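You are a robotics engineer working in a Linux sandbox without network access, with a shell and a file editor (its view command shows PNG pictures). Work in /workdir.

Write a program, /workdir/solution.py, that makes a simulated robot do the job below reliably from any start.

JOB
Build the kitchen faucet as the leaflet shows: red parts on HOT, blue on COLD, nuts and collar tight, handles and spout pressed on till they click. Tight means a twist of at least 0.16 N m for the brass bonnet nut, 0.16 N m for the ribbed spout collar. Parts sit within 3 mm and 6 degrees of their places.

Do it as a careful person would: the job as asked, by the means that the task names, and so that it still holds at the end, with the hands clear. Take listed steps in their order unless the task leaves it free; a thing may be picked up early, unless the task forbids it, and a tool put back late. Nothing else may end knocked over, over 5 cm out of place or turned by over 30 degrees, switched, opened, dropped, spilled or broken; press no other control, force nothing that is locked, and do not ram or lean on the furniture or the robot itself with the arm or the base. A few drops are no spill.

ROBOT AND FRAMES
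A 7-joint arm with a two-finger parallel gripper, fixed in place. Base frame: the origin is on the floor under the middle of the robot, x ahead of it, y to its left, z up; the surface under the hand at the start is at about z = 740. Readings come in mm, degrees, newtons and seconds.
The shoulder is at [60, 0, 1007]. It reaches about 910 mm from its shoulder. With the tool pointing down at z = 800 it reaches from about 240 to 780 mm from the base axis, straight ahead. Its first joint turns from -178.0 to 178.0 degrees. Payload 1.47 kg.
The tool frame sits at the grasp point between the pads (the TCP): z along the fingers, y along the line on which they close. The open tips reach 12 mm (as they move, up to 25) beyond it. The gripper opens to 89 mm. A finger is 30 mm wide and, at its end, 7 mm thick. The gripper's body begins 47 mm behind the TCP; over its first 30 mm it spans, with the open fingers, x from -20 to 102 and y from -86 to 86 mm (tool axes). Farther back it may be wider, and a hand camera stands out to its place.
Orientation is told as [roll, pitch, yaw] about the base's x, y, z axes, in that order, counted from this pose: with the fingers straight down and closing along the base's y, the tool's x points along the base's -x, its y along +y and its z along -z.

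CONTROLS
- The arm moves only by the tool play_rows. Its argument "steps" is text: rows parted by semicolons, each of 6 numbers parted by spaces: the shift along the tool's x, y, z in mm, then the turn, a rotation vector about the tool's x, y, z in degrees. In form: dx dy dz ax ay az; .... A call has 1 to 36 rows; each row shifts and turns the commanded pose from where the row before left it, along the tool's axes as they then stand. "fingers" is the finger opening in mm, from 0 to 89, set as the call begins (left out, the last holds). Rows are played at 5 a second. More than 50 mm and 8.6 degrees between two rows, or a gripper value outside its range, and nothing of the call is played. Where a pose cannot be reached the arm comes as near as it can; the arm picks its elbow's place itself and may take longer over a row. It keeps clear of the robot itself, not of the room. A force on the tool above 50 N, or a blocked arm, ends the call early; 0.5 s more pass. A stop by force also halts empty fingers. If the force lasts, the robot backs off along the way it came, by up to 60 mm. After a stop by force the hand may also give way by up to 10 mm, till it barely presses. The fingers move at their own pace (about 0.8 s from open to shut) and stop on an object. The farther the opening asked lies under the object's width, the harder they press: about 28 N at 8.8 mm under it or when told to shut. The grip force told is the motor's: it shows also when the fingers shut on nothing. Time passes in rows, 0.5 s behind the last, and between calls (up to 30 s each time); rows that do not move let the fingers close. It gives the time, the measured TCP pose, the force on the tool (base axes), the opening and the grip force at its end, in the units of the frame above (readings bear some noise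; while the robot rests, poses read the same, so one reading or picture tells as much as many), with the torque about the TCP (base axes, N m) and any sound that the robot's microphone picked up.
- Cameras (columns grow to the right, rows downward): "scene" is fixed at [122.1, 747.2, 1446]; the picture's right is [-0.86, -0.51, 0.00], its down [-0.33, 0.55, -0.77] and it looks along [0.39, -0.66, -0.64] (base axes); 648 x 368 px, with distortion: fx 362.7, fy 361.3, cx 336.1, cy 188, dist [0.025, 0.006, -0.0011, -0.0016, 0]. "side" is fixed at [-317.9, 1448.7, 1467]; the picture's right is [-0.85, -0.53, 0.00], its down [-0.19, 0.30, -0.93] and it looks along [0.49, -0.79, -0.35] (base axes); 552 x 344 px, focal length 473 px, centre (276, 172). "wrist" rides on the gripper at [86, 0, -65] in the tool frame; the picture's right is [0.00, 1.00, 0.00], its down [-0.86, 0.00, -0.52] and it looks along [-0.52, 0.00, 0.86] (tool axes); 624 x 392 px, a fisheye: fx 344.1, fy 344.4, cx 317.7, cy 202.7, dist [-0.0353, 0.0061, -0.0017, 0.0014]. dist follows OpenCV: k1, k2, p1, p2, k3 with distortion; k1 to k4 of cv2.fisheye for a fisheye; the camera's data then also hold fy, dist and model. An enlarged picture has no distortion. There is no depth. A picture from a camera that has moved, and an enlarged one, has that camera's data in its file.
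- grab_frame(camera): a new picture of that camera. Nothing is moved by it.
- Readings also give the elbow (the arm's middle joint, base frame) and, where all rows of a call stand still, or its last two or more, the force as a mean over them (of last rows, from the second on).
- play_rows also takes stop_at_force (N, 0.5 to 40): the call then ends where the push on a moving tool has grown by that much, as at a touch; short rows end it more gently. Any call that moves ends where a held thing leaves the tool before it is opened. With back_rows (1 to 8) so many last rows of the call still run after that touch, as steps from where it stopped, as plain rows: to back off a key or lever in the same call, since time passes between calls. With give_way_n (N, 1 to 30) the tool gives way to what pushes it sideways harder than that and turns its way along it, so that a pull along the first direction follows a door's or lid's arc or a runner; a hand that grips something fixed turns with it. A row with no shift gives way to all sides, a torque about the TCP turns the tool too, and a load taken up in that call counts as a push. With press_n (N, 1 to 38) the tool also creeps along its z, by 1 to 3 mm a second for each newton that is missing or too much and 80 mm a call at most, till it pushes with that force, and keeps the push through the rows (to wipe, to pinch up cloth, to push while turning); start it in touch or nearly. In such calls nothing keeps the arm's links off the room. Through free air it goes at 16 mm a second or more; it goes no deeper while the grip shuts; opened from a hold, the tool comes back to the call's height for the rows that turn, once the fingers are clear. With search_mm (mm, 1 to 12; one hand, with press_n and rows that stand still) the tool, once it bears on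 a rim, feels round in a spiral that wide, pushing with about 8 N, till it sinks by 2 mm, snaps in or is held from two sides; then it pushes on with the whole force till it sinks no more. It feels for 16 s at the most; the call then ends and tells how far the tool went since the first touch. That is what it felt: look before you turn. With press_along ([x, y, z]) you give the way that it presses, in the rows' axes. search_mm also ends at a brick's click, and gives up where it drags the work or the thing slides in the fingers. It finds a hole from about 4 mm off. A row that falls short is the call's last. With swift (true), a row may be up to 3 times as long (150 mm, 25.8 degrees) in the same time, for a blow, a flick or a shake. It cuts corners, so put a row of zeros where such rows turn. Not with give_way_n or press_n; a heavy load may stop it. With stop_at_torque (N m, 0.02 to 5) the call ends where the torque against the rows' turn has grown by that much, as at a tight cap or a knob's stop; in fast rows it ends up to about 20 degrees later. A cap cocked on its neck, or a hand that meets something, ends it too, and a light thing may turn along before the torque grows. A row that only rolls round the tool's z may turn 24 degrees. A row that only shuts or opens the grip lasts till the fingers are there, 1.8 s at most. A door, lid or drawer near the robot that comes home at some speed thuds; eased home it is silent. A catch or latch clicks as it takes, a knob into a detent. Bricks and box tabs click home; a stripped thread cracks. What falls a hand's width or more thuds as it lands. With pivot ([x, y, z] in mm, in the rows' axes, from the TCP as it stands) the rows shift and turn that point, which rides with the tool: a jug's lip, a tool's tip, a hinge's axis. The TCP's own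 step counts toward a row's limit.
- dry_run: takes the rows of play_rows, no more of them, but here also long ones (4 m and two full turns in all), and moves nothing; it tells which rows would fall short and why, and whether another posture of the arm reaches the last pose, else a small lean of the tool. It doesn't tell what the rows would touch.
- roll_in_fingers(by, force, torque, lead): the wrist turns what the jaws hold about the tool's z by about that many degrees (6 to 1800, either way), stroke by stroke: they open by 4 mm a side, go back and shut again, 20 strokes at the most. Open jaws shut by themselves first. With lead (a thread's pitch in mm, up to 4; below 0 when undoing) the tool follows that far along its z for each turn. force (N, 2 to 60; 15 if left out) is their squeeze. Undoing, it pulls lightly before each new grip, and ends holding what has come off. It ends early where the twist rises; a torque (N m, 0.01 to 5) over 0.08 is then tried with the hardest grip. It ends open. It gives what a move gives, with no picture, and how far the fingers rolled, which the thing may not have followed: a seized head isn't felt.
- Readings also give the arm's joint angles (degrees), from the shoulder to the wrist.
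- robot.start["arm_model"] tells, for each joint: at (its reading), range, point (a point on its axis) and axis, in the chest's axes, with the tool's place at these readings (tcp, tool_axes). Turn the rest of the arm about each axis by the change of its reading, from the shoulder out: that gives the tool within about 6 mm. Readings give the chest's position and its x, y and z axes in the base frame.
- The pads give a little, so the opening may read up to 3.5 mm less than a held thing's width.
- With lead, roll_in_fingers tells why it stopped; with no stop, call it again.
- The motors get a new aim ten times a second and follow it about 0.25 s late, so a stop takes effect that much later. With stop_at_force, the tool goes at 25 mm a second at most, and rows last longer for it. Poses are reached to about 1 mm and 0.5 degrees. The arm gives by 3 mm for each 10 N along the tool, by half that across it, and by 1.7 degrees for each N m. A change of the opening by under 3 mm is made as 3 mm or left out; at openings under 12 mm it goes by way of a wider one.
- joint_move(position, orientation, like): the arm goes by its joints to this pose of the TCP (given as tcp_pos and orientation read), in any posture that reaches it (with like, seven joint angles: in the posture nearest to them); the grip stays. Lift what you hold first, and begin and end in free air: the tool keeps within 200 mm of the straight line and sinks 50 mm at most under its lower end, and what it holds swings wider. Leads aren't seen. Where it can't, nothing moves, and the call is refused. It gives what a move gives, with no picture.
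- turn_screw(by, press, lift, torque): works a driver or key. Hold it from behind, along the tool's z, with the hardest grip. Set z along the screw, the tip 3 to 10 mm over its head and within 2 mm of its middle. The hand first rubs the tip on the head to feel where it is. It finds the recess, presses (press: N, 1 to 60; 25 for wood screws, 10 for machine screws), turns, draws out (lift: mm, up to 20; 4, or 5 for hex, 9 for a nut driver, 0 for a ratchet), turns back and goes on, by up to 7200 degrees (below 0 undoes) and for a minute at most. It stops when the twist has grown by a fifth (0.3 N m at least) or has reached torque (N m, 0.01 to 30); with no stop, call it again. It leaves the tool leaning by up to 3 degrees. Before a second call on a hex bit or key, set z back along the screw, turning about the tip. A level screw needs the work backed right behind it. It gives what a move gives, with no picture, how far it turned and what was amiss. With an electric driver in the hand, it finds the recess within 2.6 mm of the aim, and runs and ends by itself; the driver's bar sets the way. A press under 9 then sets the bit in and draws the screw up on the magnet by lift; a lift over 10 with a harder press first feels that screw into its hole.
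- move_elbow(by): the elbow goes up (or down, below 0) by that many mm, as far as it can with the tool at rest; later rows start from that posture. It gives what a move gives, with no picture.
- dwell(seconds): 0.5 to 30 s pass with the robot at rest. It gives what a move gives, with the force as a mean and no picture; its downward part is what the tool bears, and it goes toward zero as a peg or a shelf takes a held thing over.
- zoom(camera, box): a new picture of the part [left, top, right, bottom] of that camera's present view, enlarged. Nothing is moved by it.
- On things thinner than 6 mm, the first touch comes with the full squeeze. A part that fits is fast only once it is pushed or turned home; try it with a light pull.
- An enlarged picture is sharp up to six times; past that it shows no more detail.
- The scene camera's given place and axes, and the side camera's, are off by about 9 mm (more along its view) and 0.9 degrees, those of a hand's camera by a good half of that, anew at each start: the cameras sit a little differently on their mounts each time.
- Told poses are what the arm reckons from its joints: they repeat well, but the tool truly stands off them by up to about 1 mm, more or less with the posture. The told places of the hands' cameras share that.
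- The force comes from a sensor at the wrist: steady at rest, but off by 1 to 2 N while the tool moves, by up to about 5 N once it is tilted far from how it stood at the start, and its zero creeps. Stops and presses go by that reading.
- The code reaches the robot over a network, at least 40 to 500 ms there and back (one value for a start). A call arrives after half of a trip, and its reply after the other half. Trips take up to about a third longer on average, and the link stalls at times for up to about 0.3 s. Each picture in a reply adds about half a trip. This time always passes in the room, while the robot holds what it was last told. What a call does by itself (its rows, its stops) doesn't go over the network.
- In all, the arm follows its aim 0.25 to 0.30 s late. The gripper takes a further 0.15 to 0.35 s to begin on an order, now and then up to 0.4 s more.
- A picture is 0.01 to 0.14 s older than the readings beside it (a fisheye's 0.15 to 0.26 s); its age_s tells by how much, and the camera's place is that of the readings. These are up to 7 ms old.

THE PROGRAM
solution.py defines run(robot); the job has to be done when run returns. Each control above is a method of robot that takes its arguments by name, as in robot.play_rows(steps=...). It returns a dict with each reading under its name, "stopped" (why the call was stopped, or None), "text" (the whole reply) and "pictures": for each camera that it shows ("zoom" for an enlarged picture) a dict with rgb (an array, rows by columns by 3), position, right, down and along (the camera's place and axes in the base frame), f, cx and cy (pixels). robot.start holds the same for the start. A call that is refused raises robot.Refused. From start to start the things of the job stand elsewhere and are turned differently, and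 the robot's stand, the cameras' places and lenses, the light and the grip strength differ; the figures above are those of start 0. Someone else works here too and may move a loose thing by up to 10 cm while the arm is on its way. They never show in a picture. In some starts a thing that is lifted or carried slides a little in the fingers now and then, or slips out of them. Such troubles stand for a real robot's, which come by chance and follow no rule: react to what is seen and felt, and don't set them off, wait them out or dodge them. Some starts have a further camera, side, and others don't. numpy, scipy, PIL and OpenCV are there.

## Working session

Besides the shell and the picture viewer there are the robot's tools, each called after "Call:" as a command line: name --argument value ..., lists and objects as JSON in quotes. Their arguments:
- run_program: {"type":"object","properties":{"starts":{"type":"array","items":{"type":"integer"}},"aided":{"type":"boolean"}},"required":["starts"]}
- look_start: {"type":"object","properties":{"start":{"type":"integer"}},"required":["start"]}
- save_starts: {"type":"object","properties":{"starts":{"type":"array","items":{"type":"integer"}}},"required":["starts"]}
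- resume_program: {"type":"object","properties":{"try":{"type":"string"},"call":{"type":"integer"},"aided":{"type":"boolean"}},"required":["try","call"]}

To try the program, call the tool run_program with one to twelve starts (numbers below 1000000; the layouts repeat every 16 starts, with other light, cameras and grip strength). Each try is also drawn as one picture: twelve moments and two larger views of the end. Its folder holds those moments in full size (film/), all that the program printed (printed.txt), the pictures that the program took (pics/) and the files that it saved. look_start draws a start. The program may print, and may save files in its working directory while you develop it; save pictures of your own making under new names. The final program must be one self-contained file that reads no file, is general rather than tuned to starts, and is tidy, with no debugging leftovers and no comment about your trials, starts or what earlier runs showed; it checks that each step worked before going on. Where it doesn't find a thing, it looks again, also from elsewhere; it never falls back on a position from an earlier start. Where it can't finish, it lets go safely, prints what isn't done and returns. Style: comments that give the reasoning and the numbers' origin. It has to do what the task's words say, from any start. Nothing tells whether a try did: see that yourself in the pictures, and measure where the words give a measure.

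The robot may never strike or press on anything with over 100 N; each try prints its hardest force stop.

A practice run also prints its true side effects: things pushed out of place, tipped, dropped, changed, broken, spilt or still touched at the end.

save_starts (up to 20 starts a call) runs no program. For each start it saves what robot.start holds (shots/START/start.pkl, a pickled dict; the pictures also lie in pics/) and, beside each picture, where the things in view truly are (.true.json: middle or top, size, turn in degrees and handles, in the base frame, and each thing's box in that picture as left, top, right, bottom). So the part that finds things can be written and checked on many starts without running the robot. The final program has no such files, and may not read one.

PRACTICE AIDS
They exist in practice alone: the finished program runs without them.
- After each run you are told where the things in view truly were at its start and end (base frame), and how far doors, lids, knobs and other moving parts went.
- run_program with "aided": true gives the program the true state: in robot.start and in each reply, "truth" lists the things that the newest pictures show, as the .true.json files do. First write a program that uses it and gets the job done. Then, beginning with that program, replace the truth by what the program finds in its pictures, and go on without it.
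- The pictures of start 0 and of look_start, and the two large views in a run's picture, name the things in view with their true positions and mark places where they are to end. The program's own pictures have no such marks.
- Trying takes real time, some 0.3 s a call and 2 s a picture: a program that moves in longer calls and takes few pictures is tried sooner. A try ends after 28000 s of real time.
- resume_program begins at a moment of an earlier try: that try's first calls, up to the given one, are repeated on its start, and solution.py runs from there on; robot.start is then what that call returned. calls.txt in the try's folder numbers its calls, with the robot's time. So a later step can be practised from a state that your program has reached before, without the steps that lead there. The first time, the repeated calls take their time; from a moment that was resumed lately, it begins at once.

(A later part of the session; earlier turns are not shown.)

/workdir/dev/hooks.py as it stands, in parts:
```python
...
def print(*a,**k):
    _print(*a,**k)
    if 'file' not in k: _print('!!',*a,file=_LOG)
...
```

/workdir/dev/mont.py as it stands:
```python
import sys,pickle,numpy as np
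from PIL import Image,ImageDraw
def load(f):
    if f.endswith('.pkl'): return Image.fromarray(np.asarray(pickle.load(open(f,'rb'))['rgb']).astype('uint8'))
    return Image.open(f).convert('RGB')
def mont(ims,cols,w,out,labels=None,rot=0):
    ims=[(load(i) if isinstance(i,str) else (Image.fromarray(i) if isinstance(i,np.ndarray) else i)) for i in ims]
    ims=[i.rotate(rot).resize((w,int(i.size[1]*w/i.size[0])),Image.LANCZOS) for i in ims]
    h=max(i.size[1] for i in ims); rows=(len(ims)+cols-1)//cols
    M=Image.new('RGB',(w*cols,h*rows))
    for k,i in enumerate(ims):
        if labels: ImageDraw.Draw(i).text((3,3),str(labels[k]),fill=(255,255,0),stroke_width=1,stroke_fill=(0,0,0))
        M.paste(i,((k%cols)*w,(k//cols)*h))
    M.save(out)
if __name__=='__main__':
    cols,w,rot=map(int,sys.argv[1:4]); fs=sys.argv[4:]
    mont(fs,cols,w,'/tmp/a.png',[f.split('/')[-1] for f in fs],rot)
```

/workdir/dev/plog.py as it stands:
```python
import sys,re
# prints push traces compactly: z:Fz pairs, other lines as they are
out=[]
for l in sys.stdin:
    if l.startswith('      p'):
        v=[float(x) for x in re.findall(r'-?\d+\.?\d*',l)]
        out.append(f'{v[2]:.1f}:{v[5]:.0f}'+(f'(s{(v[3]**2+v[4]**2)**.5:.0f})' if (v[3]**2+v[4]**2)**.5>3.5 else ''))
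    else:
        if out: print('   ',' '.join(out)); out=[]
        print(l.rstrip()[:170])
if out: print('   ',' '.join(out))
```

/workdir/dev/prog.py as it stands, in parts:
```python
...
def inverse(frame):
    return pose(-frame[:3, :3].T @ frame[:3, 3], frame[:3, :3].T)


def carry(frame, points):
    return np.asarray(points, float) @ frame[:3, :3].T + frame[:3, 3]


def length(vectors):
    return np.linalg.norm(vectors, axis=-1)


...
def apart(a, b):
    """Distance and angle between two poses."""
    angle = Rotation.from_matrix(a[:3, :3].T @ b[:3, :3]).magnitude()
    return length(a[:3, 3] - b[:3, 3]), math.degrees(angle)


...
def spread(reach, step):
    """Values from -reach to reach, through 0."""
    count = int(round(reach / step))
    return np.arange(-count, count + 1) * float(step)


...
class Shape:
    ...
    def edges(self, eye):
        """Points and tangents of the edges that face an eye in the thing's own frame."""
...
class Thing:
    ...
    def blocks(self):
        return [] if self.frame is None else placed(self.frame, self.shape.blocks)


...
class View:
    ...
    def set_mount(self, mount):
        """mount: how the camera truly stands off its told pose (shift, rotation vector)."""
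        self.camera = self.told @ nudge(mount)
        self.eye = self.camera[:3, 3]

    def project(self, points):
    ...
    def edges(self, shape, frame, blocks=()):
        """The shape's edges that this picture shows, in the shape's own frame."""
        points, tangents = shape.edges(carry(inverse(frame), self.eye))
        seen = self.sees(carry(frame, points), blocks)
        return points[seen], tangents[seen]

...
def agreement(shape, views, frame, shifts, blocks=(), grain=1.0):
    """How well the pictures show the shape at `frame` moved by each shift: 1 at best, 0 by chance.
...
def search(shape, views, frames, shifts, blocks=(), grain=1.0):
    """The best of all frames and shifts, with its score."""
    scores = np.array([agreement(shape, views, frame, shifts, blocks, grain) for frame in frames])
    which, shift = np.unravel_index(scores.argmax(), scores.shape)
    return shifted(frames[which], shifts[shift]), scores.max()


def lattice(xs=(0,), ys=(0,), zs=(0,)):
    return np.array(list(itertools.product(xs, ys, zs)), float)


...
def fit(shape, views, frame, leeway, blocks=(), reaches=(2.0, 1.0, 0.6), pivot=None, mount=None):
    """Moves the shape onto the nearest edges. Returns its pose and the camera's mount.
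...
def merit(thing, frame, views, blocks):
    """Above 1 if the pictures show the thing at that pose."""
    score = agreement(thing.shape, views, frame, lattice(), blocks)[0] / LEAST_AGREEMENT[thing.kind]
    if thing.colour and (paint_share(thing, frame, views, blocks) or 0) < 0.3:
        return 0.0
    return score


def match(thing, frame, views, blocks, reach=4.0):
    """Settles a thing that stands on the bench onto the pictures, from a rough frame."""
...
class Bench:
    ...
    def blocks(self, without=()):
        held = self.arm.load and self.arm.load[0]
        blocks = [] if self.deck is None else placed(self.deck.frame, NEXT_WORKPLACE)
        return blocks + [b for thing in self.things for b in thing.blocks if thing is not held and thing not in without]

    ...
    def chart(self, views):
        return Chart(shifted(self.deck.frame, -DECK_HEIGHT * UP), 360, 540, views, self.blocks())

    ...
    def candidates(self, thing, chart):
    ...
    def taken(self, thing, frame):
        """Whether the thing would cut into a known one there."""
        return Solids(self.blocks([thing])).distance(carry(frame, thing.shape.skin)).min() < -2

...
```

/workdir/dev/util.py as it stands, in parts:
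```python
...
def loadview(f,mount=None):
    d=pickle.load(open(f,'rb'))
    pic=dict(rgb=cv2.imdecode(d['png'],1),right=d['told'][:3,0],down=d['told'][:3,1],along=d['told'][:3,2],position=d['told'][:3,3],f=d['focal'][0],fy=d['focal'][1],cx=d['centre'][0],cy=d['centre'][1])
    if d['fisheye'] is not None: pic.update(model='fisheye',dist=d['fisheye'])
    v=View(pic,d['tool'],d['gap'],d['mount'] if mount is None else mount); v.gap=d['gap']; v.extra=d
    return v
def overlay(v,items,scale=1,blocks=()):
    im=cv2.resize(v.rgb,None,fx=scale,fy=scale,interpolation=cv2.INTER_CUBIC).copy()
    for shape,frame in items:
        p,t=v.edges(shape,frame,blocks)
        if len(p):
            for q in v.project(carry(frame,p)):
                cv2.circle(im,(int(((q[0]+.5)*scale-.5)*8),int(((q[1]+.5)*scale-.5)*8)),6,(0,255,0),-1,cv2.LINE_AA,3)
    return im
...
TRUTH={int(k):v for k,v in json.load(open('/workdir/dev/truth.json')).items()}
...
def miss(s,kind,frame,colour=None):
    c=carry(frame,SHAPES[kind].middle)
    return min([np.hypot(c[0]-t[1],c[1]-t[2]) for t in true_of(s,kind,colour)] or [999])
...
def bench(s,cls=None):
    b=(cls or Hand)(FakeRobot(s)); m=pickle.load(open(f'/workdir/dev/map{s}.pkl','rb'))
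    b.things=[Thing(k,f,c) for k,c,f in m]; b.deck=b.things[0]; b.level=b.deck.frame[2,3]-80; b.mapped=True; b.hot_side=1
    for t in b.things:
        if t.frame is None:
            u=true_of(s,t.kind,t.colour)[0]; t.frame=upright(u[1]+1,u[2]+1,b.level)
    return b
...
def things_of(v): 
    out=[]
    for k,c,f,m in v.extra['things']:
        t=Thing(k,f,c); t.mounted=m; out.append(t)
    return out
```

```bash
cd /workdir; ls runs/028_start38 | grep -v view | head -30; head -c 1200 runs/028_start38/calls.txt; echo; for s in 38 42 45 46 44; do echo "== $s"; grep -v '^      p' runs/028_start$s/log.txt | grep -E '^(!!|  ## |    [a-z_]+ <)' | cut -c1-260 | head -12; done
```

```text
calls.txt
ck_survey.pkl
film
film.png
log.txt
pics
printed.txt
solution.py
1 1.2 s play_rows
2 4.9 s joint_move
3 6.9 s play_rows
4 8.0 s dwell
5 8.2 s grab_frame
6 13.4 s play_rows
7 14.5 s dwell
8 14.6 s zoom
9 16.9 s play_rows
10 18.0 s dwell
11 18.1 s zoom
12 21.4 s play_rows
13 22.6 s dwell
14 22.6 s zoom
15 25.9 s play_rows
16 27.1 s dwell
17 27.2 s zoom
18 31.8 s play_rows
19 32.8 s move_elbow
20 33.9 s dwell
21 34.0 s zoom
22 37.1 s play_rows
23 38.3 s move_elbow
24 39.5 s dwell
25 39.6 s zoom
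26 42.7 s play_rows
27 44.0 s move_elbow
28 45.1 s dwell
29 45.3 s zoom
30 50.5 s play_rows
31 51.6 s dwell
32 51.7 s grab_frame
33 54.4 s play_rows
34 55.4 s move_elbow
35 56.5 s dwell
36 56.6 s grab_frame
37 59.2 s play_rows
38 60.9 s move_elbow
39 62.0 s dwell
40 62.1 s grab_frame
41 63.2 s play_rows
42 64.1 s move_elbow
43 66.4 s play_rows
44 67.2 s play_rows
45 68.4 s dwell
46 68.5 s grab_frame
47 71.2 s play_rows
48 72.3 s dwell
49 72.4 s grab_frame
50 75.7 s play_rows
51 76.8 s dwell
52 76.9 s grab_frame
53 112.0 s play_rows
54 113.3 s move_elbow
55 114.4 s dwell
56 114.5 s zoom
57 118.3 s play_rows
58 119.4 s dwell
59 119.5 s zoom
60 123.5 s play_rows
61 124.6 s dwell
62 124.8 s zoom
63 126.6 s play_rows
64 127.7 s move_elbow
65 128.8 s dwell
66 128.
== 38
!! plate: the hand met something on its way to the plate
    reach_in < take < mount < fit_part
  ## at failure 165.5 [185.4, 458.8, 847.6] [0.6, 20.2, 161.6] F [0.0, 0.2, -0.6] M [-0.03, -0.01, -0.03] gap 69.9 
  ## play_rows 202.2 [172.8, 492.4, 806.3] [0.1, -10.2, -19.0] F [0.0, -0.3, -1.1] M [0.05, -0.02, -0.01] gap 43.9 ['stopped in row 4: the held thing left the tool; the commanded pose is now the measured one']
!! plate: the plate slipped out of the fingers
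    call < _call2 < play < straight < take < mount < fit_part
  ## at failure 202.2 [172.8, 492.4, 806.3] [0.1, -10.2, -19.0] F [0.0, -0.3, -1.1] M [0.05, -0.02, -0.01] gap 43.9 ['stopped in row 4: the held thing left the tool; the commanded pose is now the measured one']
  ## play_rows 244.0 [369.5, 464.2, 901.7] [0.1, -0.2, -45.3] F [-0.1, -0.1, -2.4] M [0.07, 0.02, -0.01] gap 56.0 ['out of reach, approached as far as the arm can: row 2 (row 2: the arm is stretched; short by 16.0 mm and 0.0 degrees)']
  ## play_rows 245.9 [368.5, 463.6, 901.9] [0.0, -0.2, -45.2] F [-0.1, -0.1, -1.9] M [0.07, 0.02, -0.02] gap 56.0 ['out of reach, approached as far as the arm can: row 1 (row 1: the arm is stretched; short by 42.0 mm and 0.0 degrees)']
!! plate: the arm fell short
    travel < bring_over < mount < fit_part
  ## at failure 247.4 [368.3, 463.5, 901.9] [0.1, -0.2, -45.2] F [0.3, 0.0, -2.4] M [0.04, 0.07, -0.02] gap 56.0 ['out of reach, approached as far as the arm can: row 1']
== 42
!! plate: the hand met something on its way to the plate
    reach_in < draw_out < make_room < mount < fit_part
  ## at failure 169.2 [425.3, 94.1, 852.6] [0.2, 29.9, -134.7] F [1.1, -0.3, -0.2] M [0.03, 0.13, 0.07] gap 0.0 
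  ## play_rows 998.7 [507.9, 241.0, 928.4] [0.1, 0.7, -149.8] F [-2.5, -2.0, 24.1] M [-0.17, 0.31, -0.02] gap 0.0 ['heard: snap']
!! blue handle: the fingers stopped at 30.8 mm, which is not the blue handle
    take < mount < fit_part
  ## at failure 1021.3 [579.8, -4.1, 864.7] [-0.2, 20.1, -147.1] F [1.0, 0.1, -0.1] M [0.0, 0.15, 0.02] gap 58.3 
!! blue handle: the fingers stopped at 32.9 mm, which is not the blue handle
    take < mount < fit_part
  ## at failure 1036.6 [579.8, -5.9, 863.1] [0.1, 19.9, -146.8] F [0.9, 0.0, -0.2] M [0.0, 0.14, 0.01] gap 58.7 
  ## play_rows 1119.2 [651.6, 97.7, 928.4] [0.1, 1.1, -164.8] F [0.5, -0.8, 22.7] M [-0.1, 0.29, 0.0] gap 0.0 ['heard: snap']
!! spout: the hand met something on its way to the spout
== 45
  ## play_rows 227.1 [608.7, 20.4, 939.1] [0.2, 0.2, -93.4] F [-0.2, -0.4, -1.4] M [0.01, -0.03, 0.01] gap 56.0 ['out of reach, approached as far as the arm can: row 6 (row 6: joint 6 at its end (1 is at the shoulder); short by 23.0 mm and 3.0 degrees)']
  ## play_rows 229.0 [610.3, 21.3, 936.6] [0.3, 0.1, -92.9] F [-0.2, -0.1, -1.6] M [-0.04, -0.03, 0.0] gap 56.0 ['out of reach, approached as far as the arm can: row 1 (row 1: joint 6 at its end (1 is at the shoulder); short by 27.0 mm and 3.0 degrees)']
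!! plate: the arm fell short
    travel < bring_over < mount < fit_part
  ## at failure 230.2 [610.3, 21.4, 936.7] [0.3, 0.1, -92.9] F [0.0, -0.2, -1.5] M [-0.03, -0.01, 0.0] gap 56.0 ['out of reach, approached as far as the arm can: row 1']
  ## play_rows 231.1 [613.9, 22.7, 928.7] [0.7, 0.3, -92.4] F [-0.2, -0.3, -1.4] M [-0.01, -0.03, 0.0] gap 56.0 ['out of reach, approached as far as the arm can: row 1 (row 1: joint 6 at its end (1 is at the shoulder); short by 11.0 mm and 1.0 degrees)']
  ## play_rows 233.0 [617.1, 23.7, 921.5] [1.0, 0.2, -91.9] F [0.0, -0.2, -1.7] M [-0.02, -0.01, 0.0] gap 56.0 ['out of reach, approached as far as the arm can: row 1 (row 1: joint 6 at its end (1 is at the shoulder); short by 9.0 mm and 1.0 degrees)']
  ## play_rows 236.0 [619.8, 24.9, 911.2] [1.1, 0.1, -91.4] F [-0.1, -0.1, -1.6] M [-0.05, -0.03, 0.0] gap 56.0 ['out of reach, approached as far as the arm can: row 1 (row 1: joint 6 at its end (1 is at the shoulder); short by 8.0 mm and 1.0 degrees)']
  ## play_rows 236.9 [621.3, 25.1, 906.0] [1.1, 0.0, -90.9] F [0.0, -0.2, -1.5] M [-0.02, 0.0, 0.0] gap 56.0 ['out of reach, approached as far as the arm can: row 1 (row 1: joint 6 at its end (1 is at the shoulder); short by 8.0 mm and 1.0 degrees)']
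  ## play_rows 237.8 [622.1, 25.3, 902.6] [1.1, 0.0, -90.9] F [-0.1, -0.4, -1.3] M [0.0, -0.02, 0.0] gap 56.0 ['out of reach, approached as far as the arm can: row 1 (row 1: joint 6 at its end (1 is at the shoulder); short by 8.0 mm and 1.0 degrees)']
  ## play_rows 238.7 [622.9, 25.7, 899.9] [1.1, 0.0, -90.9] F [0.0, -0.2, -1.4] M [-0.02, -0.01, 0.0] gap 56.0 ['out of reach, approached as far as the arm can: row 1 (row 1: joint 6 at its end (1 is at the shoulder); short by 16.0 mm and 1.0 degrees)']
  ## play_rows 239.6 [623.2, 25.7, 898.2] [1.1, 0.0, -90.9] F [-0.1, -0.2, -1.6] M [-0.03, -0.01, 0.01] gap 56.0 ['out of reach, approached as far as the arm can: row 1 (row 1: joint 6 at its end (1 is at the shoulder); short by 14.0 mm and 1.0 degrees)']
== 46
  ## play_rows 145.8 [578.4, 131.3, 989.4] [-0.7, 33.3, -157.9] F [-0.6, 0.5, 0.1] M [-0.07, -0.07, -0.09] gap 88.7 ['out of reach, approached as far as the arm can: row 11 (row 11: joint 1, 5 at its end (1 is at the shoulder); short by 8.0 mm and 7.0 degrees)
!! stopped: the arm fell short
  ## play_rows 147.8 [570.8, 128.3, 996.8] [-1.2, 31.8, -158.2] F [-0.6, 0.4, -0.1] M [-0.05, -0.09, -0.07] gap 88.7 ['out of reach, approached as far as the arm can: row 1 (row 1: joint 1, 5 at its end (1 is at the shoulder); short by 21.0 mm and 4.0 degrees)
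!! could not stand clear: the arm fell short
!! not done: plate, red cartridge, blue cartridge, nut, nut, collar, bell, bell, red handle, blue handle, spout
== 44
!! stopped: not found: bell, red handle, blue handle
!! not done: plate, red cartridge, blue cartridge, nut, nut, collar, bell, bell, red handle, blue handle, spout
```

```bash
cd /workdir; ls runs/028_start44 | grep view | wc -l; cat > /tmp/a.py <<'E'
import sys; sys.path.insert(0,'/workdir/dev')
from util import *
d='/workdir/runs/028_start44'
fs=sorted(glob.glob(d+'/view*.pkl'))
vs=[loadview(f) for f in fs]
print([(i+1,v.fisheye is not None) for i,v in enumerate(vs)])
for t in things_of(vs[-1]): print(t, None if t.frame is None else t.frame[:3,3])
print(TRUTH[12])
W=[v.rgb for v in vs if v.fisheye is not None][1:7]
im=np.vstack([np.hstack(W[i:i+2]) for i in (0,2,4)])
cv2.imwrite('/tmp/a.png',im[...,::-1])
E
python3 /tmp/a.py
```

```text
26
[(1, True), (2, False), (3, False), (4, False), (5, False), (6, False), (7, False), (8, False), (9, True), (10, True), (11, True), (12, True), (13, True), (14, True), (15, True), (16, True), (17, True), (18, True), (19, True), (20, True), (21, True), (22, True), (23, True), (24, True), (25, True), (26, True)]
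deck [367.87 453.1  821.34]
leaflet [427.89 626.84 741.34]
holder [548.11 316.02 741.34]
plate [314.61 347.17 741.34]
red cartridge [658.74 452.63 741.34]
blue cartridge [381.85 191.12 741.34]
nut [174.11 631.45 741.34]
nut [162.05 471.88 741.34]
collar [ 54.04 617.91 741.34]
bell [215.73 743.38 741.34]
bell None
red handle None
blue handle None
spout [548.59 315.44 739.69]
[['chrome deck plate', 315.0, 346.0, 139.0], ['red valve cartridge', 657.0, 455.0, -115.0], ['chrome bell cover', 111.0, 565.0, -169.0], ['blue valve cartridge', 385.0, 191.0, -179.0], ['chrome bell cover', 216.0, 742.0, 107.0], ['brass bonnet nut', 163.0, 472.0, 127.0], ['brass bonnet nut', 174.0, 632.0, -139.0], ['red cross handle', 449.0, 162.0, -60.0], ['blue cross handle', 542.0, 228.0, -52.0], ['ribbed spout collar', 54.0, 617.0, -81.0], ['gooseneck spout', 588.0, 274.0, 45.0], ['faucet leaflet', 494.0, 695.0, -46.0]]
```

View /tmp/a.png

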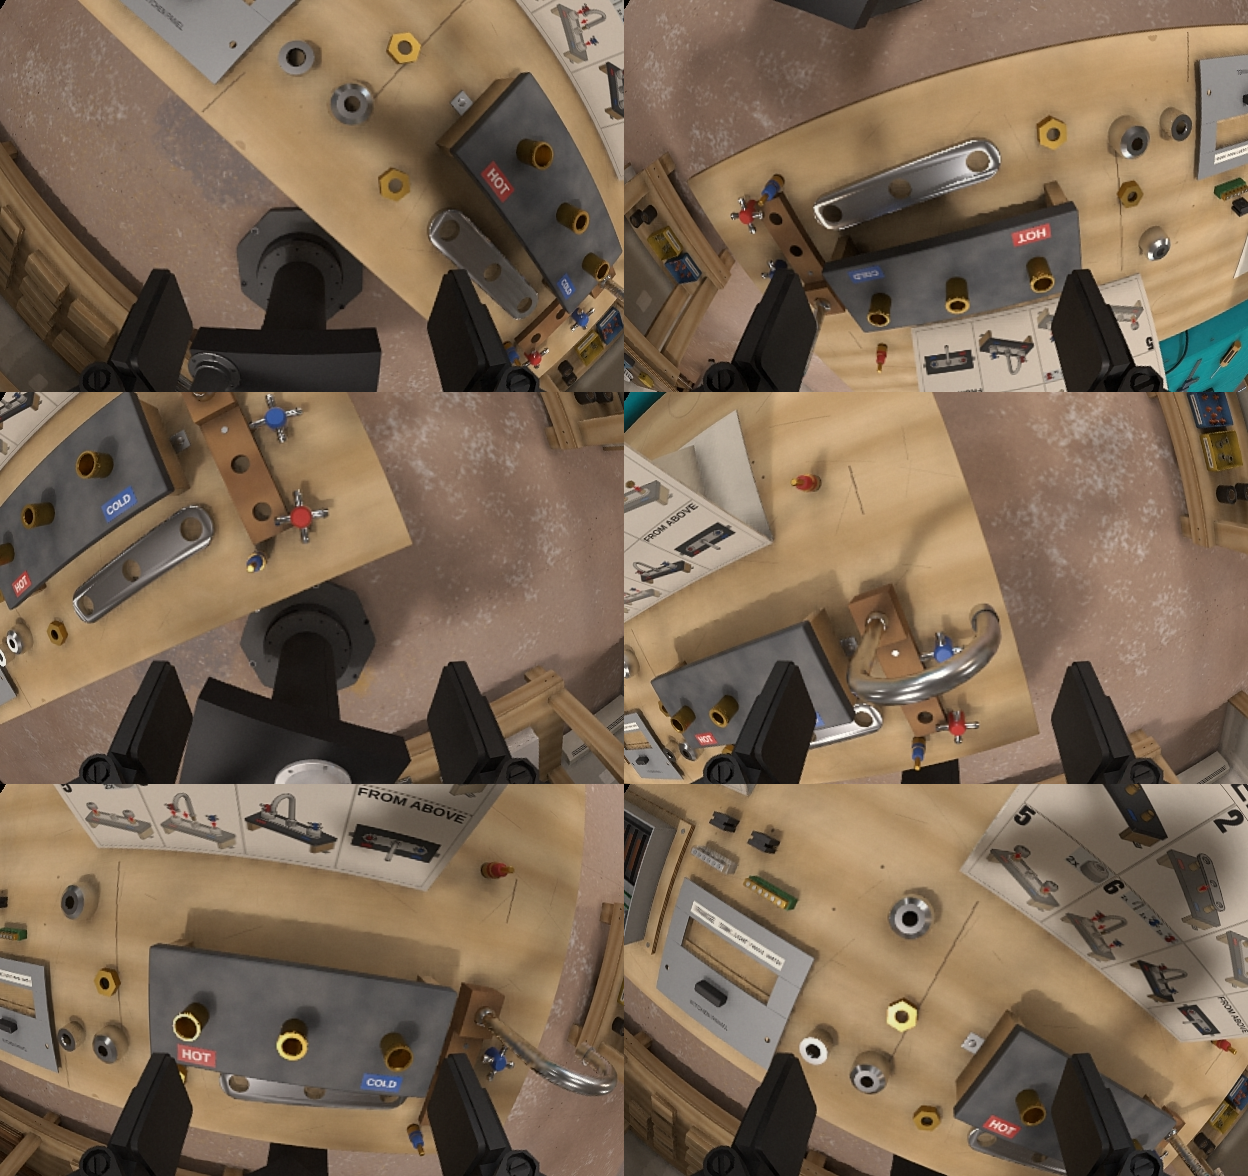

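```bash
cd /workdir; cat > /tmp/a.py <<'E'
import sys; sys.path.insert(0,'/workdir/dev')
from util import *
d='/workdir/runs/028_start44'
fs=sorted(glob.glob(d+'/view*.pkl'))
vs=[loadview(f) for f in fs]
b=bench(12); b.things=things_of(vs[-1]); b.deck=b.things[0]
print(vs[-1].extra['mount'])
for views in (vs[8:14],vs[8:]):
  ch=b.chart(views); bl=b.blocks()
  for t in b.things:
    if t.frame is None:
        for f in b.candidates(t,ch):
            tk=b.taken(t,f); g=match(t,f,views,bl,4)
            if miss(12,t.kind,f,t.colour)<15: print(t,f[:2,3],tk,round(miss(12,t.kind,f,t.colour),1),round(miss(12,t.kind,g,t.colour),1),round(merit(t,g,views,bl),2),b.taken(t,g),[round(merit(t,g,[v],bl),1) for v in views])
W=[]
for v in vs[8:14]:
    W.append(overlay(v,[(t.shape,t.frame) for t in b.things if t.frame is not None],1))
im=np.vstack([np.hstack(W[i:i+2]) for i in (0,2,4)])
cv2.imwrite('/tmp/a.png',im[...,::-1])
E
python3 /tmp/a.py
```

```text
[ 2.61 -0.86 -2.49 -0.35  0.12  0.35]
bell [215.85 743.59] False 1.6 1.4 1.02 False [np.float64(0.0), np.float64(0.6), np.float64(0.0), np.float64(0.0), np.float64(0.9), np.float64(1.7)]
bell [110.82 566.04] False 1.1 0.4 0.96 False [np.float64(1.5), np.float64(1.4), np.float64(0.6), np.float64(0.6), np.float64(0.8), np.float64(0.9)]
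red handle [446.72 164.11] False 3.1 3.1 0.92 False [np.float64(0.8), np.float64(1.0), np.float64(1.0), np.float64(1.0), 0.0, 0.0]
blue handle [541.53 230.35] False 2.4 1.7 0.81 False [np.float64(0.4), 0.0, np.float64(1.5), np.float64(1.0), np.float64(1.3), 0.0]
bell [109.75 564.99] False 1.2 0.4 0.93 False [np.float64(1.4), np.float64(1.5), np.float64(0.6), np.float64(0.6), np.float64(0.7), np.float64(0.7), np.float64(1.5), np.float64(1.5), np.float64(1.0), np.float64(0.5), np.float64(0.1), np.float64(0.8), np.float64(0.0), np.float64(0.9), np.float64(-0.0), np.float64(0.0), np.float64(0.0), np.float64(1.1)]
bell [214.78 742.54] False 1.3 1.7 0.73 True [np.float64(0.0), np.float64(1.0), np.float64(0.0), np.float64(0.0), np.float64(0.7), np.float64(0.4), np.float64(1.4), np.float64(1.3), np.float64(0.1), np.float64(-0.0), np.float64(0.5), np.float64(0.6), np.float64(0.3), np.float64(1.5), np.float64(0.7), np.float64(0.0), np.float64(0.0), np.float64(0.8)]
red handle [446.71 161.99] False 2.3 4.4 0.82 False [np.float64(1.7), np.float64(1.5), np.float64(0.5), np.float64(0.4), 0.0, 0.0, np.float64(0.9), np.float64(1.1), np.float64(0.7), np.float64(0.1), np.float64(0.2), 0.0, 0.0, 0.0, 0.0, np.float64(0.2), 0.0, np.float64(1.9)]
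blue handle [540.45 227.18] False 1.8 0.7 0.77 False [np.float64(0.5), 0.0, np.float64(1.5), np.float64(1.0), np.float64(1.0), 0.0, 0.0, 0.0, np.float64(1.1), np.float64(1.2), 0.0, np.float64(0.9), 0.0, 0.0, 0.0, np.float64(1.1), 0.0, 0.0]
```

```bash
cd /workdir; cat > /tmp/a.py <<'E'
import sys; sys.path.insert(0,'/workdir/dev')
from util import *
for s in (44,43,35,46):
  d='/workdir/runs/028_start%d'%s
  fs=sorted(glob.glob(d+'/view*.pkl'))[:26]
  vs=[loadview(f) for f in fs]
  T=things_of(vs[-1]); deck=T[0]
  print(s,vs[9].extra['mount'],vs[0].focal,vs[0].centre,vs[0].fisheye)
  for i,v in enumerate(vs[:20]):
    v.set_mount(vs[9].extra['mount'])
    n=len(v.edges(deck.shape,deck.frame)[0])
    if n<60: continue
    f,_=search(deck.shape,[v],[deck.frame],lattice(spread(5,.5),spread(5,.5)))
    f,_=fit(deck.shape,[v],f,(5,5,0,0,0,1))
    print('  ',i+1,v.fisheye is not None,n,(f-deck.frame)[:2,3],round(apart(f,deck.frame)[1],2),round(agreement(deck.shape,[v],f,lattice())[0],2))
E
python3 /tmp/a.py; grep 'close cal' runs/028*/log.txt | cut -c1-220
```

```text
44 [ 2.61 -0.86 -2.49 -0.35  0.12  0.35] [344.1 344.4] [317.7 202.7] [-0.04  0.01 -0.    0.  ]
   1 True 287 [3.   1.52] 0.5 0.57
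   2 False 287 [-0.27 -0.05] 0.01 0.88
   3 False 287 [-0.1   0.08] 0.04 0.93
   4 False 287 [0.36 0.  ] 0.04 0.88
   5 False 287 [ 0.08 -0.02] 0.04 0.9
   6 False 287 [0.07 0.2 ] 0.08 0.89
   7 False 287 [ 0.   -0.08] 0.0 0.87
   8 False 287 [ 0.04 -0.16] 0.03 0.89
   9 True 287 [-2.58 -1.48] 0.06 0.69
   10 True 287 [-1.53 -3.54] 0.05 0.71
   11 True 217 [1.87 0.08] 0.07 0.73
   12 True 199 [2.73 1.19] 0.11 0.61
   13 True 287 [0.07 1.32] 0.0 0.8
   14 True 178 [-2.11  1.77] 0.43 0.5
   15 True 242 [-3.97 -1.25] 0.38 0.53
   16 True 287 [-3.15 -3.31] 0.05 0.65
   17 True 287 [ 0.88 -2.44] 0.14 0.59
   18 True 215 [ 1.42 -0.82] 0.54 0.46
   19 True 287 [1.72 0.51] 0.08 0.76
   20 True 239 [-0.74  0.98] 0.04 0.74
43 [ 1.26  3.79  6.83 -0.33 -0.29  0.06] [344.1 344.4] [317.7 202.7] [-0.04  0.01 -0.    0.  ]
   1 True 287 [ 0.04 -0.05] 0.05 0.76
   2 False 287 [-0.31 -0.16] 0.1 0.91
   3 False 287 [-0.21 -0.38] 0.12 0.93
   4 False 287 [-0.22 -0.31] 0.13 0.89
   5 False 287 [-0.21 -0.16] 0.12 0.93
   6 False 287 [-0.02 -0.23] 0.11 0.93
   7 False 287 [ 0.02 -0.04] 0.1 0.88
   8 False 287 [-0.25 -0.21] 0.07 0.94
   9 True 287 [0.52 1.19] 0.05 0.59
   10 True 287 [-1.05  0.23] 0.23 0.64
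   11 True 89 [-0.56 -0.33] 0.03 0.33
   12 True 196 [-0.51 -1.37] 0.16 0.62
   13 True 287 [ 0.12 -0.01] 0.14 0.8
   14 True 172 [2.26 1.22] 0.5 0.56
   15 False 110 [-0.06  0.46] 0.23 0.64
   16 False 106 [ 0.16 -0.46] 0.01 0.55
   17 False 110 [0.67 0.1 ] 0.08 0.68
   18 False 82 [ 0.39 -0.04] 0.09 0.47
   19 False 67 [-0.23 -0.21] 0.0 0.36
   20 False 68 [-0.15 -1.23] 0.01 0.3
35 [-2.21  1.29  1.28 -0.13 -0.03  0.32] [344.1 344.4] [317.7 202.7] [-0.04  0.01 -0.    0.  ]
   1 True 287 [1.45 0.48] 0.12 0.63
   2 True 183 [2.43 0.68] 0.63 0.48
   3 True 287 [0.9 0.1] 0.23 0.81
   4 False 287 [-0.17  0.05] 0.21 0.89
   5 False 287 [-0.03  0.2 ] 0.24 0.94
   6 False 287 [0.08 0.09] 0.23 0.9
   7 False 287 [ 0.17 -0.  ] 0.21 0.95
   8 False 287 [ 0.09 -0.  ] 0.23 0.91
   9 False 287 [ 0.01 -0.19] 0.21 0.93
   10 False 287 [ 0.1 -0.1] 0.19 0.94
   11 True 244 [1.24 0.07] 0.24 0.73
   12 True 287 [ 0.88 -0.32] 0.21 0.8
   13 True 217 [0.3  0.37] 0.2 0.75
   14 True 199 [0.38 0.43] 0.3 0.58
   15 True 287 [ 0.41 -0.09] 0.23 0.81
   17 False 110 [0.11 0.06] 0.27 0.6
   18 False 103 [-0.09 -0.32] 0.11 0.59
   19 False 110 [ 0.42 -0.46] 0.13 0.67
   20 False 75 [ 0.09 -0.07] 0.39 0.43
46 [ 0.08 -1.21  9.59 -0.08 -0.38 -0.64] [344.1 344.4] [317.7 202.7] [-0.04  0.01 -0.    0.  ]
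   1 True 287 [0.06 0.26] 0.29 0.59
   2 False 287 [-0.06  0.02] 0.01 0.88
   3 False 287 [-0.12  0.01] 0.01 0.91
   4 False 287 [ 0.04 -0.08] 0.01 0.89
   5 False 287 [0.02 0.05] 0.01 0.94
   6 False 287 [0.13 0.03] 0.02 0.91
   7 False 287 [0.04 0.13] 0.02 0.94
   8 False 287 [-0.09 -0.1 ] 0.01 0.93
   9 True 217 [-0.68  1.01] 0.0 0.8
   10 True 287 [0.32 0.74] 0.02 0.82
   11 True 242 [-0.23  0.97] 0.04 0.71
   13 True 287 [0.17 0.62] 0.03 0.82
   14 True 198 [-0.13  2.05] 0.11 0.48
   15 True 127 [-0.41 -0.59] 0.26 0.57
   16 True 287 [1.   0.67] 0.06 0.68
   17 True 287 [-1.48  0.33] 0.03 0.67
runs/028_start32/log.txt:close calibration 9 [ 0.05  0.09 -0.02] [-0.32 -0.21  0.4  -0.03  0.07  0.05] [-6.06 -0.35 -1.94  0.35 -0.17 -0.23] [0.81]
runs/028_start35/log.txt:close calibration 8 [-0.01  0.01 -0.29] [-0.07 -0.7   0.16 -0.19 -0.06  0.24] [-2.31  0.61  1.42 -0.32 -0.07  0.58] [0.85]
runs/028_start37/log.txt:close calibration 9 [ 0.09 -0.03  0.22] [-0.06 -0.12  0.01 -0.08 -0.02  0.02] [ 3.8  -0.24 -0.6   0.02 -0.31 -0.08] [0.84]
runs/028_start38/log.txt:close calibration 8 [0.15 0.16 1.21] [ 0.24  0.03 -0.99 -0.15 -0.1   0.14] [-1.38 -7.16 -7.3  -0.    0.24  0.07] [0.86]
runs/028_start39/log.txt:close calibration 9 [ 0.1  -0.1   0.32] [ 0.34 -0.2  -0.09 -0.11 -0.12  0.05] [ 0.72  1.47 -1.75 -0.38  0.41 -0.24] [0.85]
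runs/028_start40/log.txt:close calibration 9 [-0.09 -0.1   0.08] [ 0.49  0.19  0.3   0.02 -0.07 -0.26] [-1.9   1.01  5.99 -0.47  0.41 -0.23] [0.79]
runs/028_start41/log.txt:close calibration 9 [-0.12  0.01  0.08] [ 0.35 -0.51 -0.11 -0.14 -0.08  0.06] [-4.13 -2.51 -8.06  0.07  0.2   0.12] [0.83]
runs/028_start42/log.txt:close calibration 9 [0.01 0.13 0.27] [-0.58 -0.24  0.14 -0.05 -0.01  0.16] [-1.5   5.7   4.78  0.05  0.38 -0.43] [0.84]
runs/028_start43/log.txt:close calibration 9 [0.18 0.2  0.13] [-0.29 -0.86 -0.2  -0.21 -0.04  0.14] [ 0.98  2.92  6.63 -0.55 -0.33  0.2 ] [0.81]
runs/028_start45/log.txt:close calibration 8 [0.11 0.07 1.66] [-0.46 -0.17 -1.06 -0.18  0.07 -0.08] [-0.66  2.78 -2.11  0.42  0.58 -0.2 ] [0.84]
```

```bash
cd /workdir; cat > /tmp/a.py <<'E'
import sys; sys.path.insert(0,'/workdir/dev')
from util import *
for s in (44,43,35,46,38,45):
  d='/workdir/runs/028_start%d'%s
  fs=sorted(glob.glob(d+'/view*.pkl'))[:26]
  vs=[loadview(f) for f in fs]
  z=[i for i,v in enumerate(vs) if v.fisheye is None][6]
  mount=vs[z+1].extra['mount']; deck=things_of(vs[z+1])[0]
  V=[v for v in vs[:z+7] if v.fisheye is not None]
  M=[]
  for v in V:
    v.set_mount(mount)
    p=v.edges(deck.shape,deck.frame)[0]
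    if len(p)<100: continue
    f,_=search(deck.shape,[v],[deck.frame],lattice(spread(5,.5),spread(5,.5)))
    f,_=fit(deck.shape,[v],f,(5,5,3,0,0,1))
    M.append((v,carry(deck.frame,p[::5]),v.project(carry(f,p[::5]))))
  f0,c0,k0=V[0].focal.copy(),V[0].centre.copy(),np.array(V[0].fisheye)
  def res(q):
    q=np.r_[q,np.zeros(5)]
    o=[]
    for v,P,px in M:
        v.centre=c0+q[:2]; v.focal=f0*(1+q[2]/100)*(1,1+q[4]/100); v.fisheye=k0+(q[3]/100,0,0,0); o.append((v.project(P)-px).ravel())
    return np.concatenate(o)
  print(s,len(M),'rms0',np.sqrt((res([0,0])**2).mean()).round(2),end=' | ')
  for n in (2,3,4,5):
    q=least_squares(res,np.zeros(n)).x; print(q,np.sqrt((res(q)**2).mean()).round(2),end=' | ')
  print()
E
python3 /tmp/a.py
```

```text
44 7 rms0 1.45 | [-1.06 -1.02] 1.01 | [-1.2  -0.86 -0.27] 0.92 | [-1.17 -0.82 -0.46  0.3 ] 0.91 | [-1.17 -0.86 -0.49  0.32  0.09] 0.91 | 
43 6 rms0 0.6 | [ 0.16 -0.55] 0.45 | [ 0.16 -0.54 -0.02] 0.45 | [ 0.16 -0.54 -0.01 -0.02] 0.45 | [ 0.16 -0.46  0.05 -0.08 -0.16] 0.44 | 
35 8 rms0 0.6 | [-0.17 -0.59] 0.42 | [-0.17 -0.59 -0.01] 0.42 | [-0.18 -0.61 -0.09  0.12] 0.42 | [-0.19 -0.61 -0.04  0.08 -0.09] 0.41 | 
46 6 rms0 0.63 | [-0.35 -0.55] 0.42 | [-0.4  -0.55 -0.11] 0.38 | [-0.4  -0.55 -0.02 -0.14] 0.38 | [-0.39 -0.55  0.18 -0.38 -0.39] 0.33 | 
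38 6 rms0 0.64 | [-0.14 -0.53] 0.51 | [-0.26 -0.5  -0.17] 0.44 | [-0.28 -0.5  -0.02 -0.23] 0.43 | [-0.28 -0.5  -0.04 -0.22  0.02] 0.43 | 
45 9 rms0 0.99 | [-0.39 -0.46] 0.89 | [-0.4  -0.46 -0.05] 0.89 | [-0.43 -0.43  0.25 -0.51] 0.87 | [-0.43 -0.4  -0.12 -0.07  0.52] 0.82 | 
```

```bash
cd /workdir; cat > /tmp/a.py <<'E'
import sys; sys.path.insert(0,'/workdir/dev')
from util import *
for s in (44,45):
  d='/workdir/runs/028_start%d'%s
  fs=sorted(glob.glob(d+'/view*.pkl'))[:26]
  vs=[loadview(f) for f in fs]
  z=[i for i,v in enumerate(vs) if v.fisheye is None][6]
  mount=vs[z+1].extra['mount']; deck=things_of(vs[z+1])[0]
  for i,v in enumerate(vs):
    v.set_mount(mount)
    p=v.edges(deck.shape,deck.frame)[0]
    if len(p)<100: continue
    f,_=search(deck.shape,[v],[deck.frame],lattice(spread(5,.5),spread(5,.5)))
    f,_=fit(deck.shape,[v],f,(5,5,3,0,0,1))
    a=v.project(carry(deck.frame,p)); b=v.project(carry(f,p))
    rel=inverse(v.tool)@v.told
    print(s,i+1,v.fisheye is not None,a.mean(0).round(0),(b-a).mean(0).round(1),round(length(v.eye-deck.frame[:3,3])),Rotation.from_matrix(rel[:3,:3]).as_euler('xyz',degrees=True) if v.fisheye is not None else '', v.tool[:3,3].round(0))
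E
python3 /tmp/a.py; cat runs/028_start44/pics/*wrist.json | head -c 900; ls runs/028_start44/pics | head -20
```

```text
44 1 True [ 40. 261.] [-0.8 -1.8] 627 [-31.06  -0.01  89.98] [ 460.    0. 1130.]
44 2 False [307. 299.] [-0.4  0.4] 366  [ 336.  412. 1085.]
44 3 False [302. 289.] [-0.2 -0. ] 309  [ 350.  437. 1057.]
44 4 False [317. 294.] [0.6 0.2] 368  [ 395.  352. 1070.]
44 5 False [329. 313.] [-0.1  0.2] 319  [ 413.  436. 1052.]
44 6 False [325. 292.] [-0.1 -0.4] 372  [ 299.  357. 1070.]
44 7 False [299. 290.] [0.1 0. ] 318  [ 294.  444. 1051.]
44 8 False [322. 308.] [ 0.  -0.5] 319  [ 353.  441. 1059.]
44 9 True [565. 220.] [-1.8  1.3] 443 [-31.09  -0.01  90.01] [  71.  496. 1047.]
44 10 True [334. 291.] [-1.9 -1.9] 428 [-31.13  -0.05  90.03] [ 186.  332. 1054.]
44 11 True [ 61. 119.] [ 0.3 -1.6] 444 [-31.1   -0.01  90.02] [ 411.  135. 1047.]
44 12 True [ 88. 335.] [-0.6 -1.8] 479 [-31.1    0.02  90.02] [ 640.  284. 1046.]
44 13 True [292. 268.] [-0.8 -1.1] 342 [-31.1    0.06  90.01] [ 425.  499. 1046.]
44 14 True [445. 351.] [-1.6 -0.4] 457 [-31.18   0.04  90.02] [ 235.  702. 1046.]
44 15 True [208. 293.] [-2.1 -2.4] 457 [-31.18   0.05  90.07] [ 170.  635. 1051.]
44 16 True [288. 318.] [-2.2 -2.2] 464 [-31.15   0.02  90.04] [ 100.  446. 1052.]
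44 17 True [351. 315.] [-1.  -0.9] 460 [-31.2   -0.08  90.03] [ 345.  189. 1051.]
44 18 True [412. 325.] [-1.1 -0.6] 514 [-31.14  -0.04  90.01] [ 529.  155. 1052.]
44 19 True [422. 231.] [-1.3 -0.8] 375 [-31.12  -0.03  89.99] [ 524.  436. 1050.]
44 20 True [354. 255.] [-1.3 -0.6] 346 [-31.06  -0.01  90.05] [ 342.  542. 1047.]
44 22 True [596. 352.] [-2.1  2.1] 569 [-31.18   0.01  89.99] [ -76.  564. 1031.]
44 23 True [112. 134.] [ 1.8 -1.4] 387 [-31.08   0.04  90.05] [ 174.  307. 1032.]
44 24 True [ 19. 296.] [-1.1 -1.9] 573 [-31.12  -0.02  89.98] [ 472.   -0. 1032.]
44 26 True [317. 271.] [-2.8 -2.2] 340 [-31.2   -0.02  90.05] [206. 375. 969.]
45 1 True [263.  63.] [-0.  -0.4] 424 [-31.24  -0.05  89.98] [ 460.   -0. 1130.]
45 2 True [545. 149.] [-0.9 -0.5] 517 [-31.13  -0.09  89.97] [ 366.  257. 1131.]
45 3 True [ 44. 202.] [ 0.9 -0.9] 579 [-31.22  -0.04  89.99] [ 366. -258. 1130.]
45 4 False [303. 291.] [ 0.4 -0. ] 325  [ 576.   51. 1045.]
45 5 False [308. 291.] [ 0.3 -0.3] 311  [ 611.   59. 1057.]
45 6 False [320. 285.] [-0.2 -0.3] 368  [ 570.  -30. 1068.]
45 7 False [332. 309.] [-0.2 -0.2] 317  [ 645.   11. 1050.]
45 8 False [328. 290.] [-0.1  0.2] 371  [ 512.   49. 1068.]
45 9 False [298. 287.] [0.2 0.1] 317  [ 574.  108. 1050.]
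45 10 False [319. 310.] [-0.3  0.5] 319  [ 612.   62. 1058.]
45 11 True [570. 196.] [ 0.3 -0.4] 443 [-31.1   -0.11  89.97] [ 446.  304. 1046.]
45 12 True [263.  51.] [-0.5 -1.1] 394 [-31.18   0.01  90.  ] [ 414.  118. 1068.]
45 13 True [ 62. 133.] [-0.2 -1. ] 443 [-31.21  -0.03  89.94] [ 437. -194. 1046.]
45 14 True [100. 343.] [-0.7 -0.9] 475 [-31.24   0.01  90.02] [ 706. -250. 1045.]
45 15 True [301. 270.] [-0.6 -0.6] 340 [-31.13  -0.03  89.96] [ 702.   55. 1045.]
45 16 True [462. 346.] [-2.7  2.3] 455 [-31.17  -0.02  90.02] [ 709.  332. 1046.]
45 17 False [291. 327.] [1.4 3.2] 151  [629. 162. 901.]
45 18 False [296. 313.] [-0.1  5.2] 203  [631. 162. 892.]
45 19 False [357. 353.] [1.2 3.1] 226  [631. 162. 901.]
45 22 False [344. 337.] [3.7 2.5] 154  [630. -42. 900.]
45 23 False [337. 308.] [2.6 1.8] 194  [630. -42. 891.]
45 24 False [281. 343.] [0.8 3.7] 231  [630. -42. 901.]
{"position": [-7.2, 426.8, 1149.2], "right": [0.0022, 1.0, 0.0021], "down": [0.8571, -0.0029, 0.5152], "along": [0.5152, 0.0007, -0.8571], "f": 344.1, "cx": 317.7, "cy": 202.7, "fy": 344.4, "dist": [-0.0353, 0.0061, -0.0017, 0.0014], "model": "fisheye", "age_s": 0.196}{"position": [514.6, -0.3, 1223.5], "right": [-0.0066, -1.0, -0.0], "down": [-0.9867, 0.0066, 0.1626], "along": [-0.1626, 0.0011, -0.9867], "f": 344.1, "cx": 317.7, "cy": 202.7, "fy": 344.4, "dist": [-0.0353, 0.0061, -0.0017, 0.0014], "model": "fisheye", "age_s": 0.207}{"position": [70.9, 561.9, 1133.5], "right": [0.9997, -0.0254, -0.0036], "down": [-0.0235, -0.9625, 0.2704], "along": [-0.0104, -0.2702, -0.9627], "f": 344.1, "cx": 317.7, "cy": 202.7, "fy": 344.4, "dist": [-0.0353, 0.0061, -0.0017, 0.0014], "model": "fisheye", "age_s": 0.214}{"position": [107.7, 291.5, 1119.2], "right": [-0.4644, 0.8857, 0.0009], "down": [0.000_scene.json
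000_scene.png
000_side.json
000_side.png
000_wrist.json
000_wrist.png
008_wrist.json
008_wrist.png
012_zoom.json
012_zoom.png
015_zoom.json
015_zoom.png
019_zoom.json
019_zoom.png
023_zoom.json
023_zoom.png
027_zoom.json
027_zoom.png
030_zoom.json
030_zoom.png
```

```bash
cd /workdir; for s in 40 35 32; do echo == $s; awk '/CK step10/{f=1} f' runs/028_start$s/log.txt | python3 dev/plog.py | cut -c1-420; done; ls runs/028_start40/ | grep -v view; cat runs/028_start40/printed.txt | cut -c1-300 | tail -20
```

```text
== 40
CK step10 call 725 t 994.4 real 1986
grip spout 6.9 (0, 18, 42, 0)
grip spout 6.9 (0, 18, 42, 0)
close spout 91 1.62 [ 1.92 -0.34 -5.2 ] 1.9
grip spout 9.1 (0, 18, 42, 0)
close spout 92 1.87 [ 0.56  0.23 -0.11] 0.2
  in hand spout 93 1.87 [0.53 0.49] [ 1.15 -0.02 -4.79] [ 0. -0.  0.]
  in hand spout 94 1.97 [0.59 0.49] [-0.65 -0.   -0.03] [ 0.    0.94 -0.  ]
    9.4:2 9.3:5 9.2:7
foot spout 0 9.2
    9.5:-2 9.3:2 9.2:4 9.1:9 9.2:12 9.1:15 8.9:19
  ## play_rows 1050.2 [437.9, 381.2, 981.9] [-0.1, -0.8, -135.2] F [9.6, 9.6, 18.3] M [-0.54, 0.17, -0.13] gap 18.8 ['heard: snap']
    8.4:17(s14)
pushed spout 8.4 1
inspect spout 95 1.98 [ 0.32 -0.32  8.01] -179.6
CK step11 call 781 t 1058.5 real 2128
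!! the faucet is built
== 35
CK step10 call 687 t 1039.3 real 2105
grip spout 7.1 (0, 18, 42, 0)
grip spout 7.1 (0, 18, 42, 0)
close spout 81 2.33 [ 1.21 -0.33  1.56] 1.7
grip spout 7.1 (0, 18, 42, 0)
close spout 82 2.46 [0.33 0.05 0.26] 0.4
  in hand spout 83 2.1 [0.65 0.59] [-0.33  0.14  1.61] [-0.    0.12 -0.  ]
  in hand spout 84 2.23 [0.66 0.61] [-0.14 -0.2  -0.55] [-0.    0.58 -0.  ]
    9.4:1 9.3:5 9.2:6 9.2:8
foot spout 0 9.2
    9.4:-2 9.2:2 9.2:5 9.1:9 9.1:11 9.1:13 9.0:17 8.9:19 8.7:22 8.5:24 7.5:26 6.2:27
  ## play_rows 1108.0 [523.6, -367.8, 984.0] [0.0, 0.4, 134.9] F [8.7, -4.4, 30.0] M [0.24, 0.42, -0.1] gap 18.8 ['heard: snap']
    5.2:29(s10)
pushed spout 5.3 1
inspect spout 85 2.61 [ 1.46 -0.11 12.73] 179.6
CK step11 call 750 t 1116.9 real 2255
!! the faucet is built
== 32
CK step10 call 725 t 1193.7 real 2444
grip spout 7.4 (0, 18, 42, 0)
grip spout 7.4 (0, 18, 42, 0)
close spout 87 2.62 [0.16 0.26 2.55] 1.2
grip spout 7.4 (0, 18, 42, 0)
close spout 88 2.66 [-0.52 -0.14  0.53] 0.3
  in hand spout 89 2.11 [0.57 0.52] [-0.94 -0.03  1.49] [-0.    0.24 -0.  ]
  in hand spout 90 2.24 [0.65 0.59] [-0.23  0.03  0.21] [0.   0.33 0.  ]
    9.0:1 8.8:5 8.8:6 8.8:8
foot spout 0 8.8
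    8.9:-2 8.9:2 8.9:5 8.8:9 8.9:12 8.9:15 8.8:18 8.7:21 8.3:25
  ## play_rows 1252.0 [527.9, 109.3, 986.9] [-0.2, 1.2, 179.9] F [2.7, 0.1, 23.5] M [-0.17, -0.06, 0.01] gap 18.7 ['heard: snap']
    6.7:24
pushed spout 6.9 1
inspect spout 91 2.76 [ 1.73  0.11 12.29] -179.5
CK step11 call 771 t 1261.5 real 2579
!! the faucet is built
calls.txt
ck_step1.pkl
ck_step10.pkl
ck_step11.pkl
ck_step2.pkl
ck_step3.pkl
ck_step4.pkl
ck_step5.pkl
ck_step6.pkl
ck_step7.pkl
ck_step8.pkl
ck_step9.pkl
ck_survey.pkl
film
film.png
log.txt
pics
printed.txt
solution.py
nut: the fingers stopped at 22.0 mm, which is not the nut
the faucet is built
```

```bash
cd /workdir; ls runs/028_start40/film; cat > /tmp/a.py <<'E'
import sys; sys.path.insert(0,'/workdir/dev')
from util import *
d='/workdir/runs/028_start40'
W=[]
for n in (92,93,94,95):
    v=loadview(d+'/view%03d.pkl'%n); T=things_of(v); sp=T[-1]
    if v.extra['load']: f=v.tool@v.extra['load'][2]
    else: f=sp.frame
    W.append(cv2.resize(overlay(v,[(sp.shape,f)],1),(620,620)))
im=np.vstack([np.hstack(W[i:i+2]) for i in (0,2)])
cv2.imwrite('/tmp/a.png',im[...,::-1])
E
python3 /tmp/a.py
```

```text
00_0s.png
01_42s.png
02_66s.png
03_137s.png
04_197s.png
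05_273s.png
06_339s.png
07_468s.png
08_645s.png
09_835s.png
10_926s.png
11_1061s.png
```

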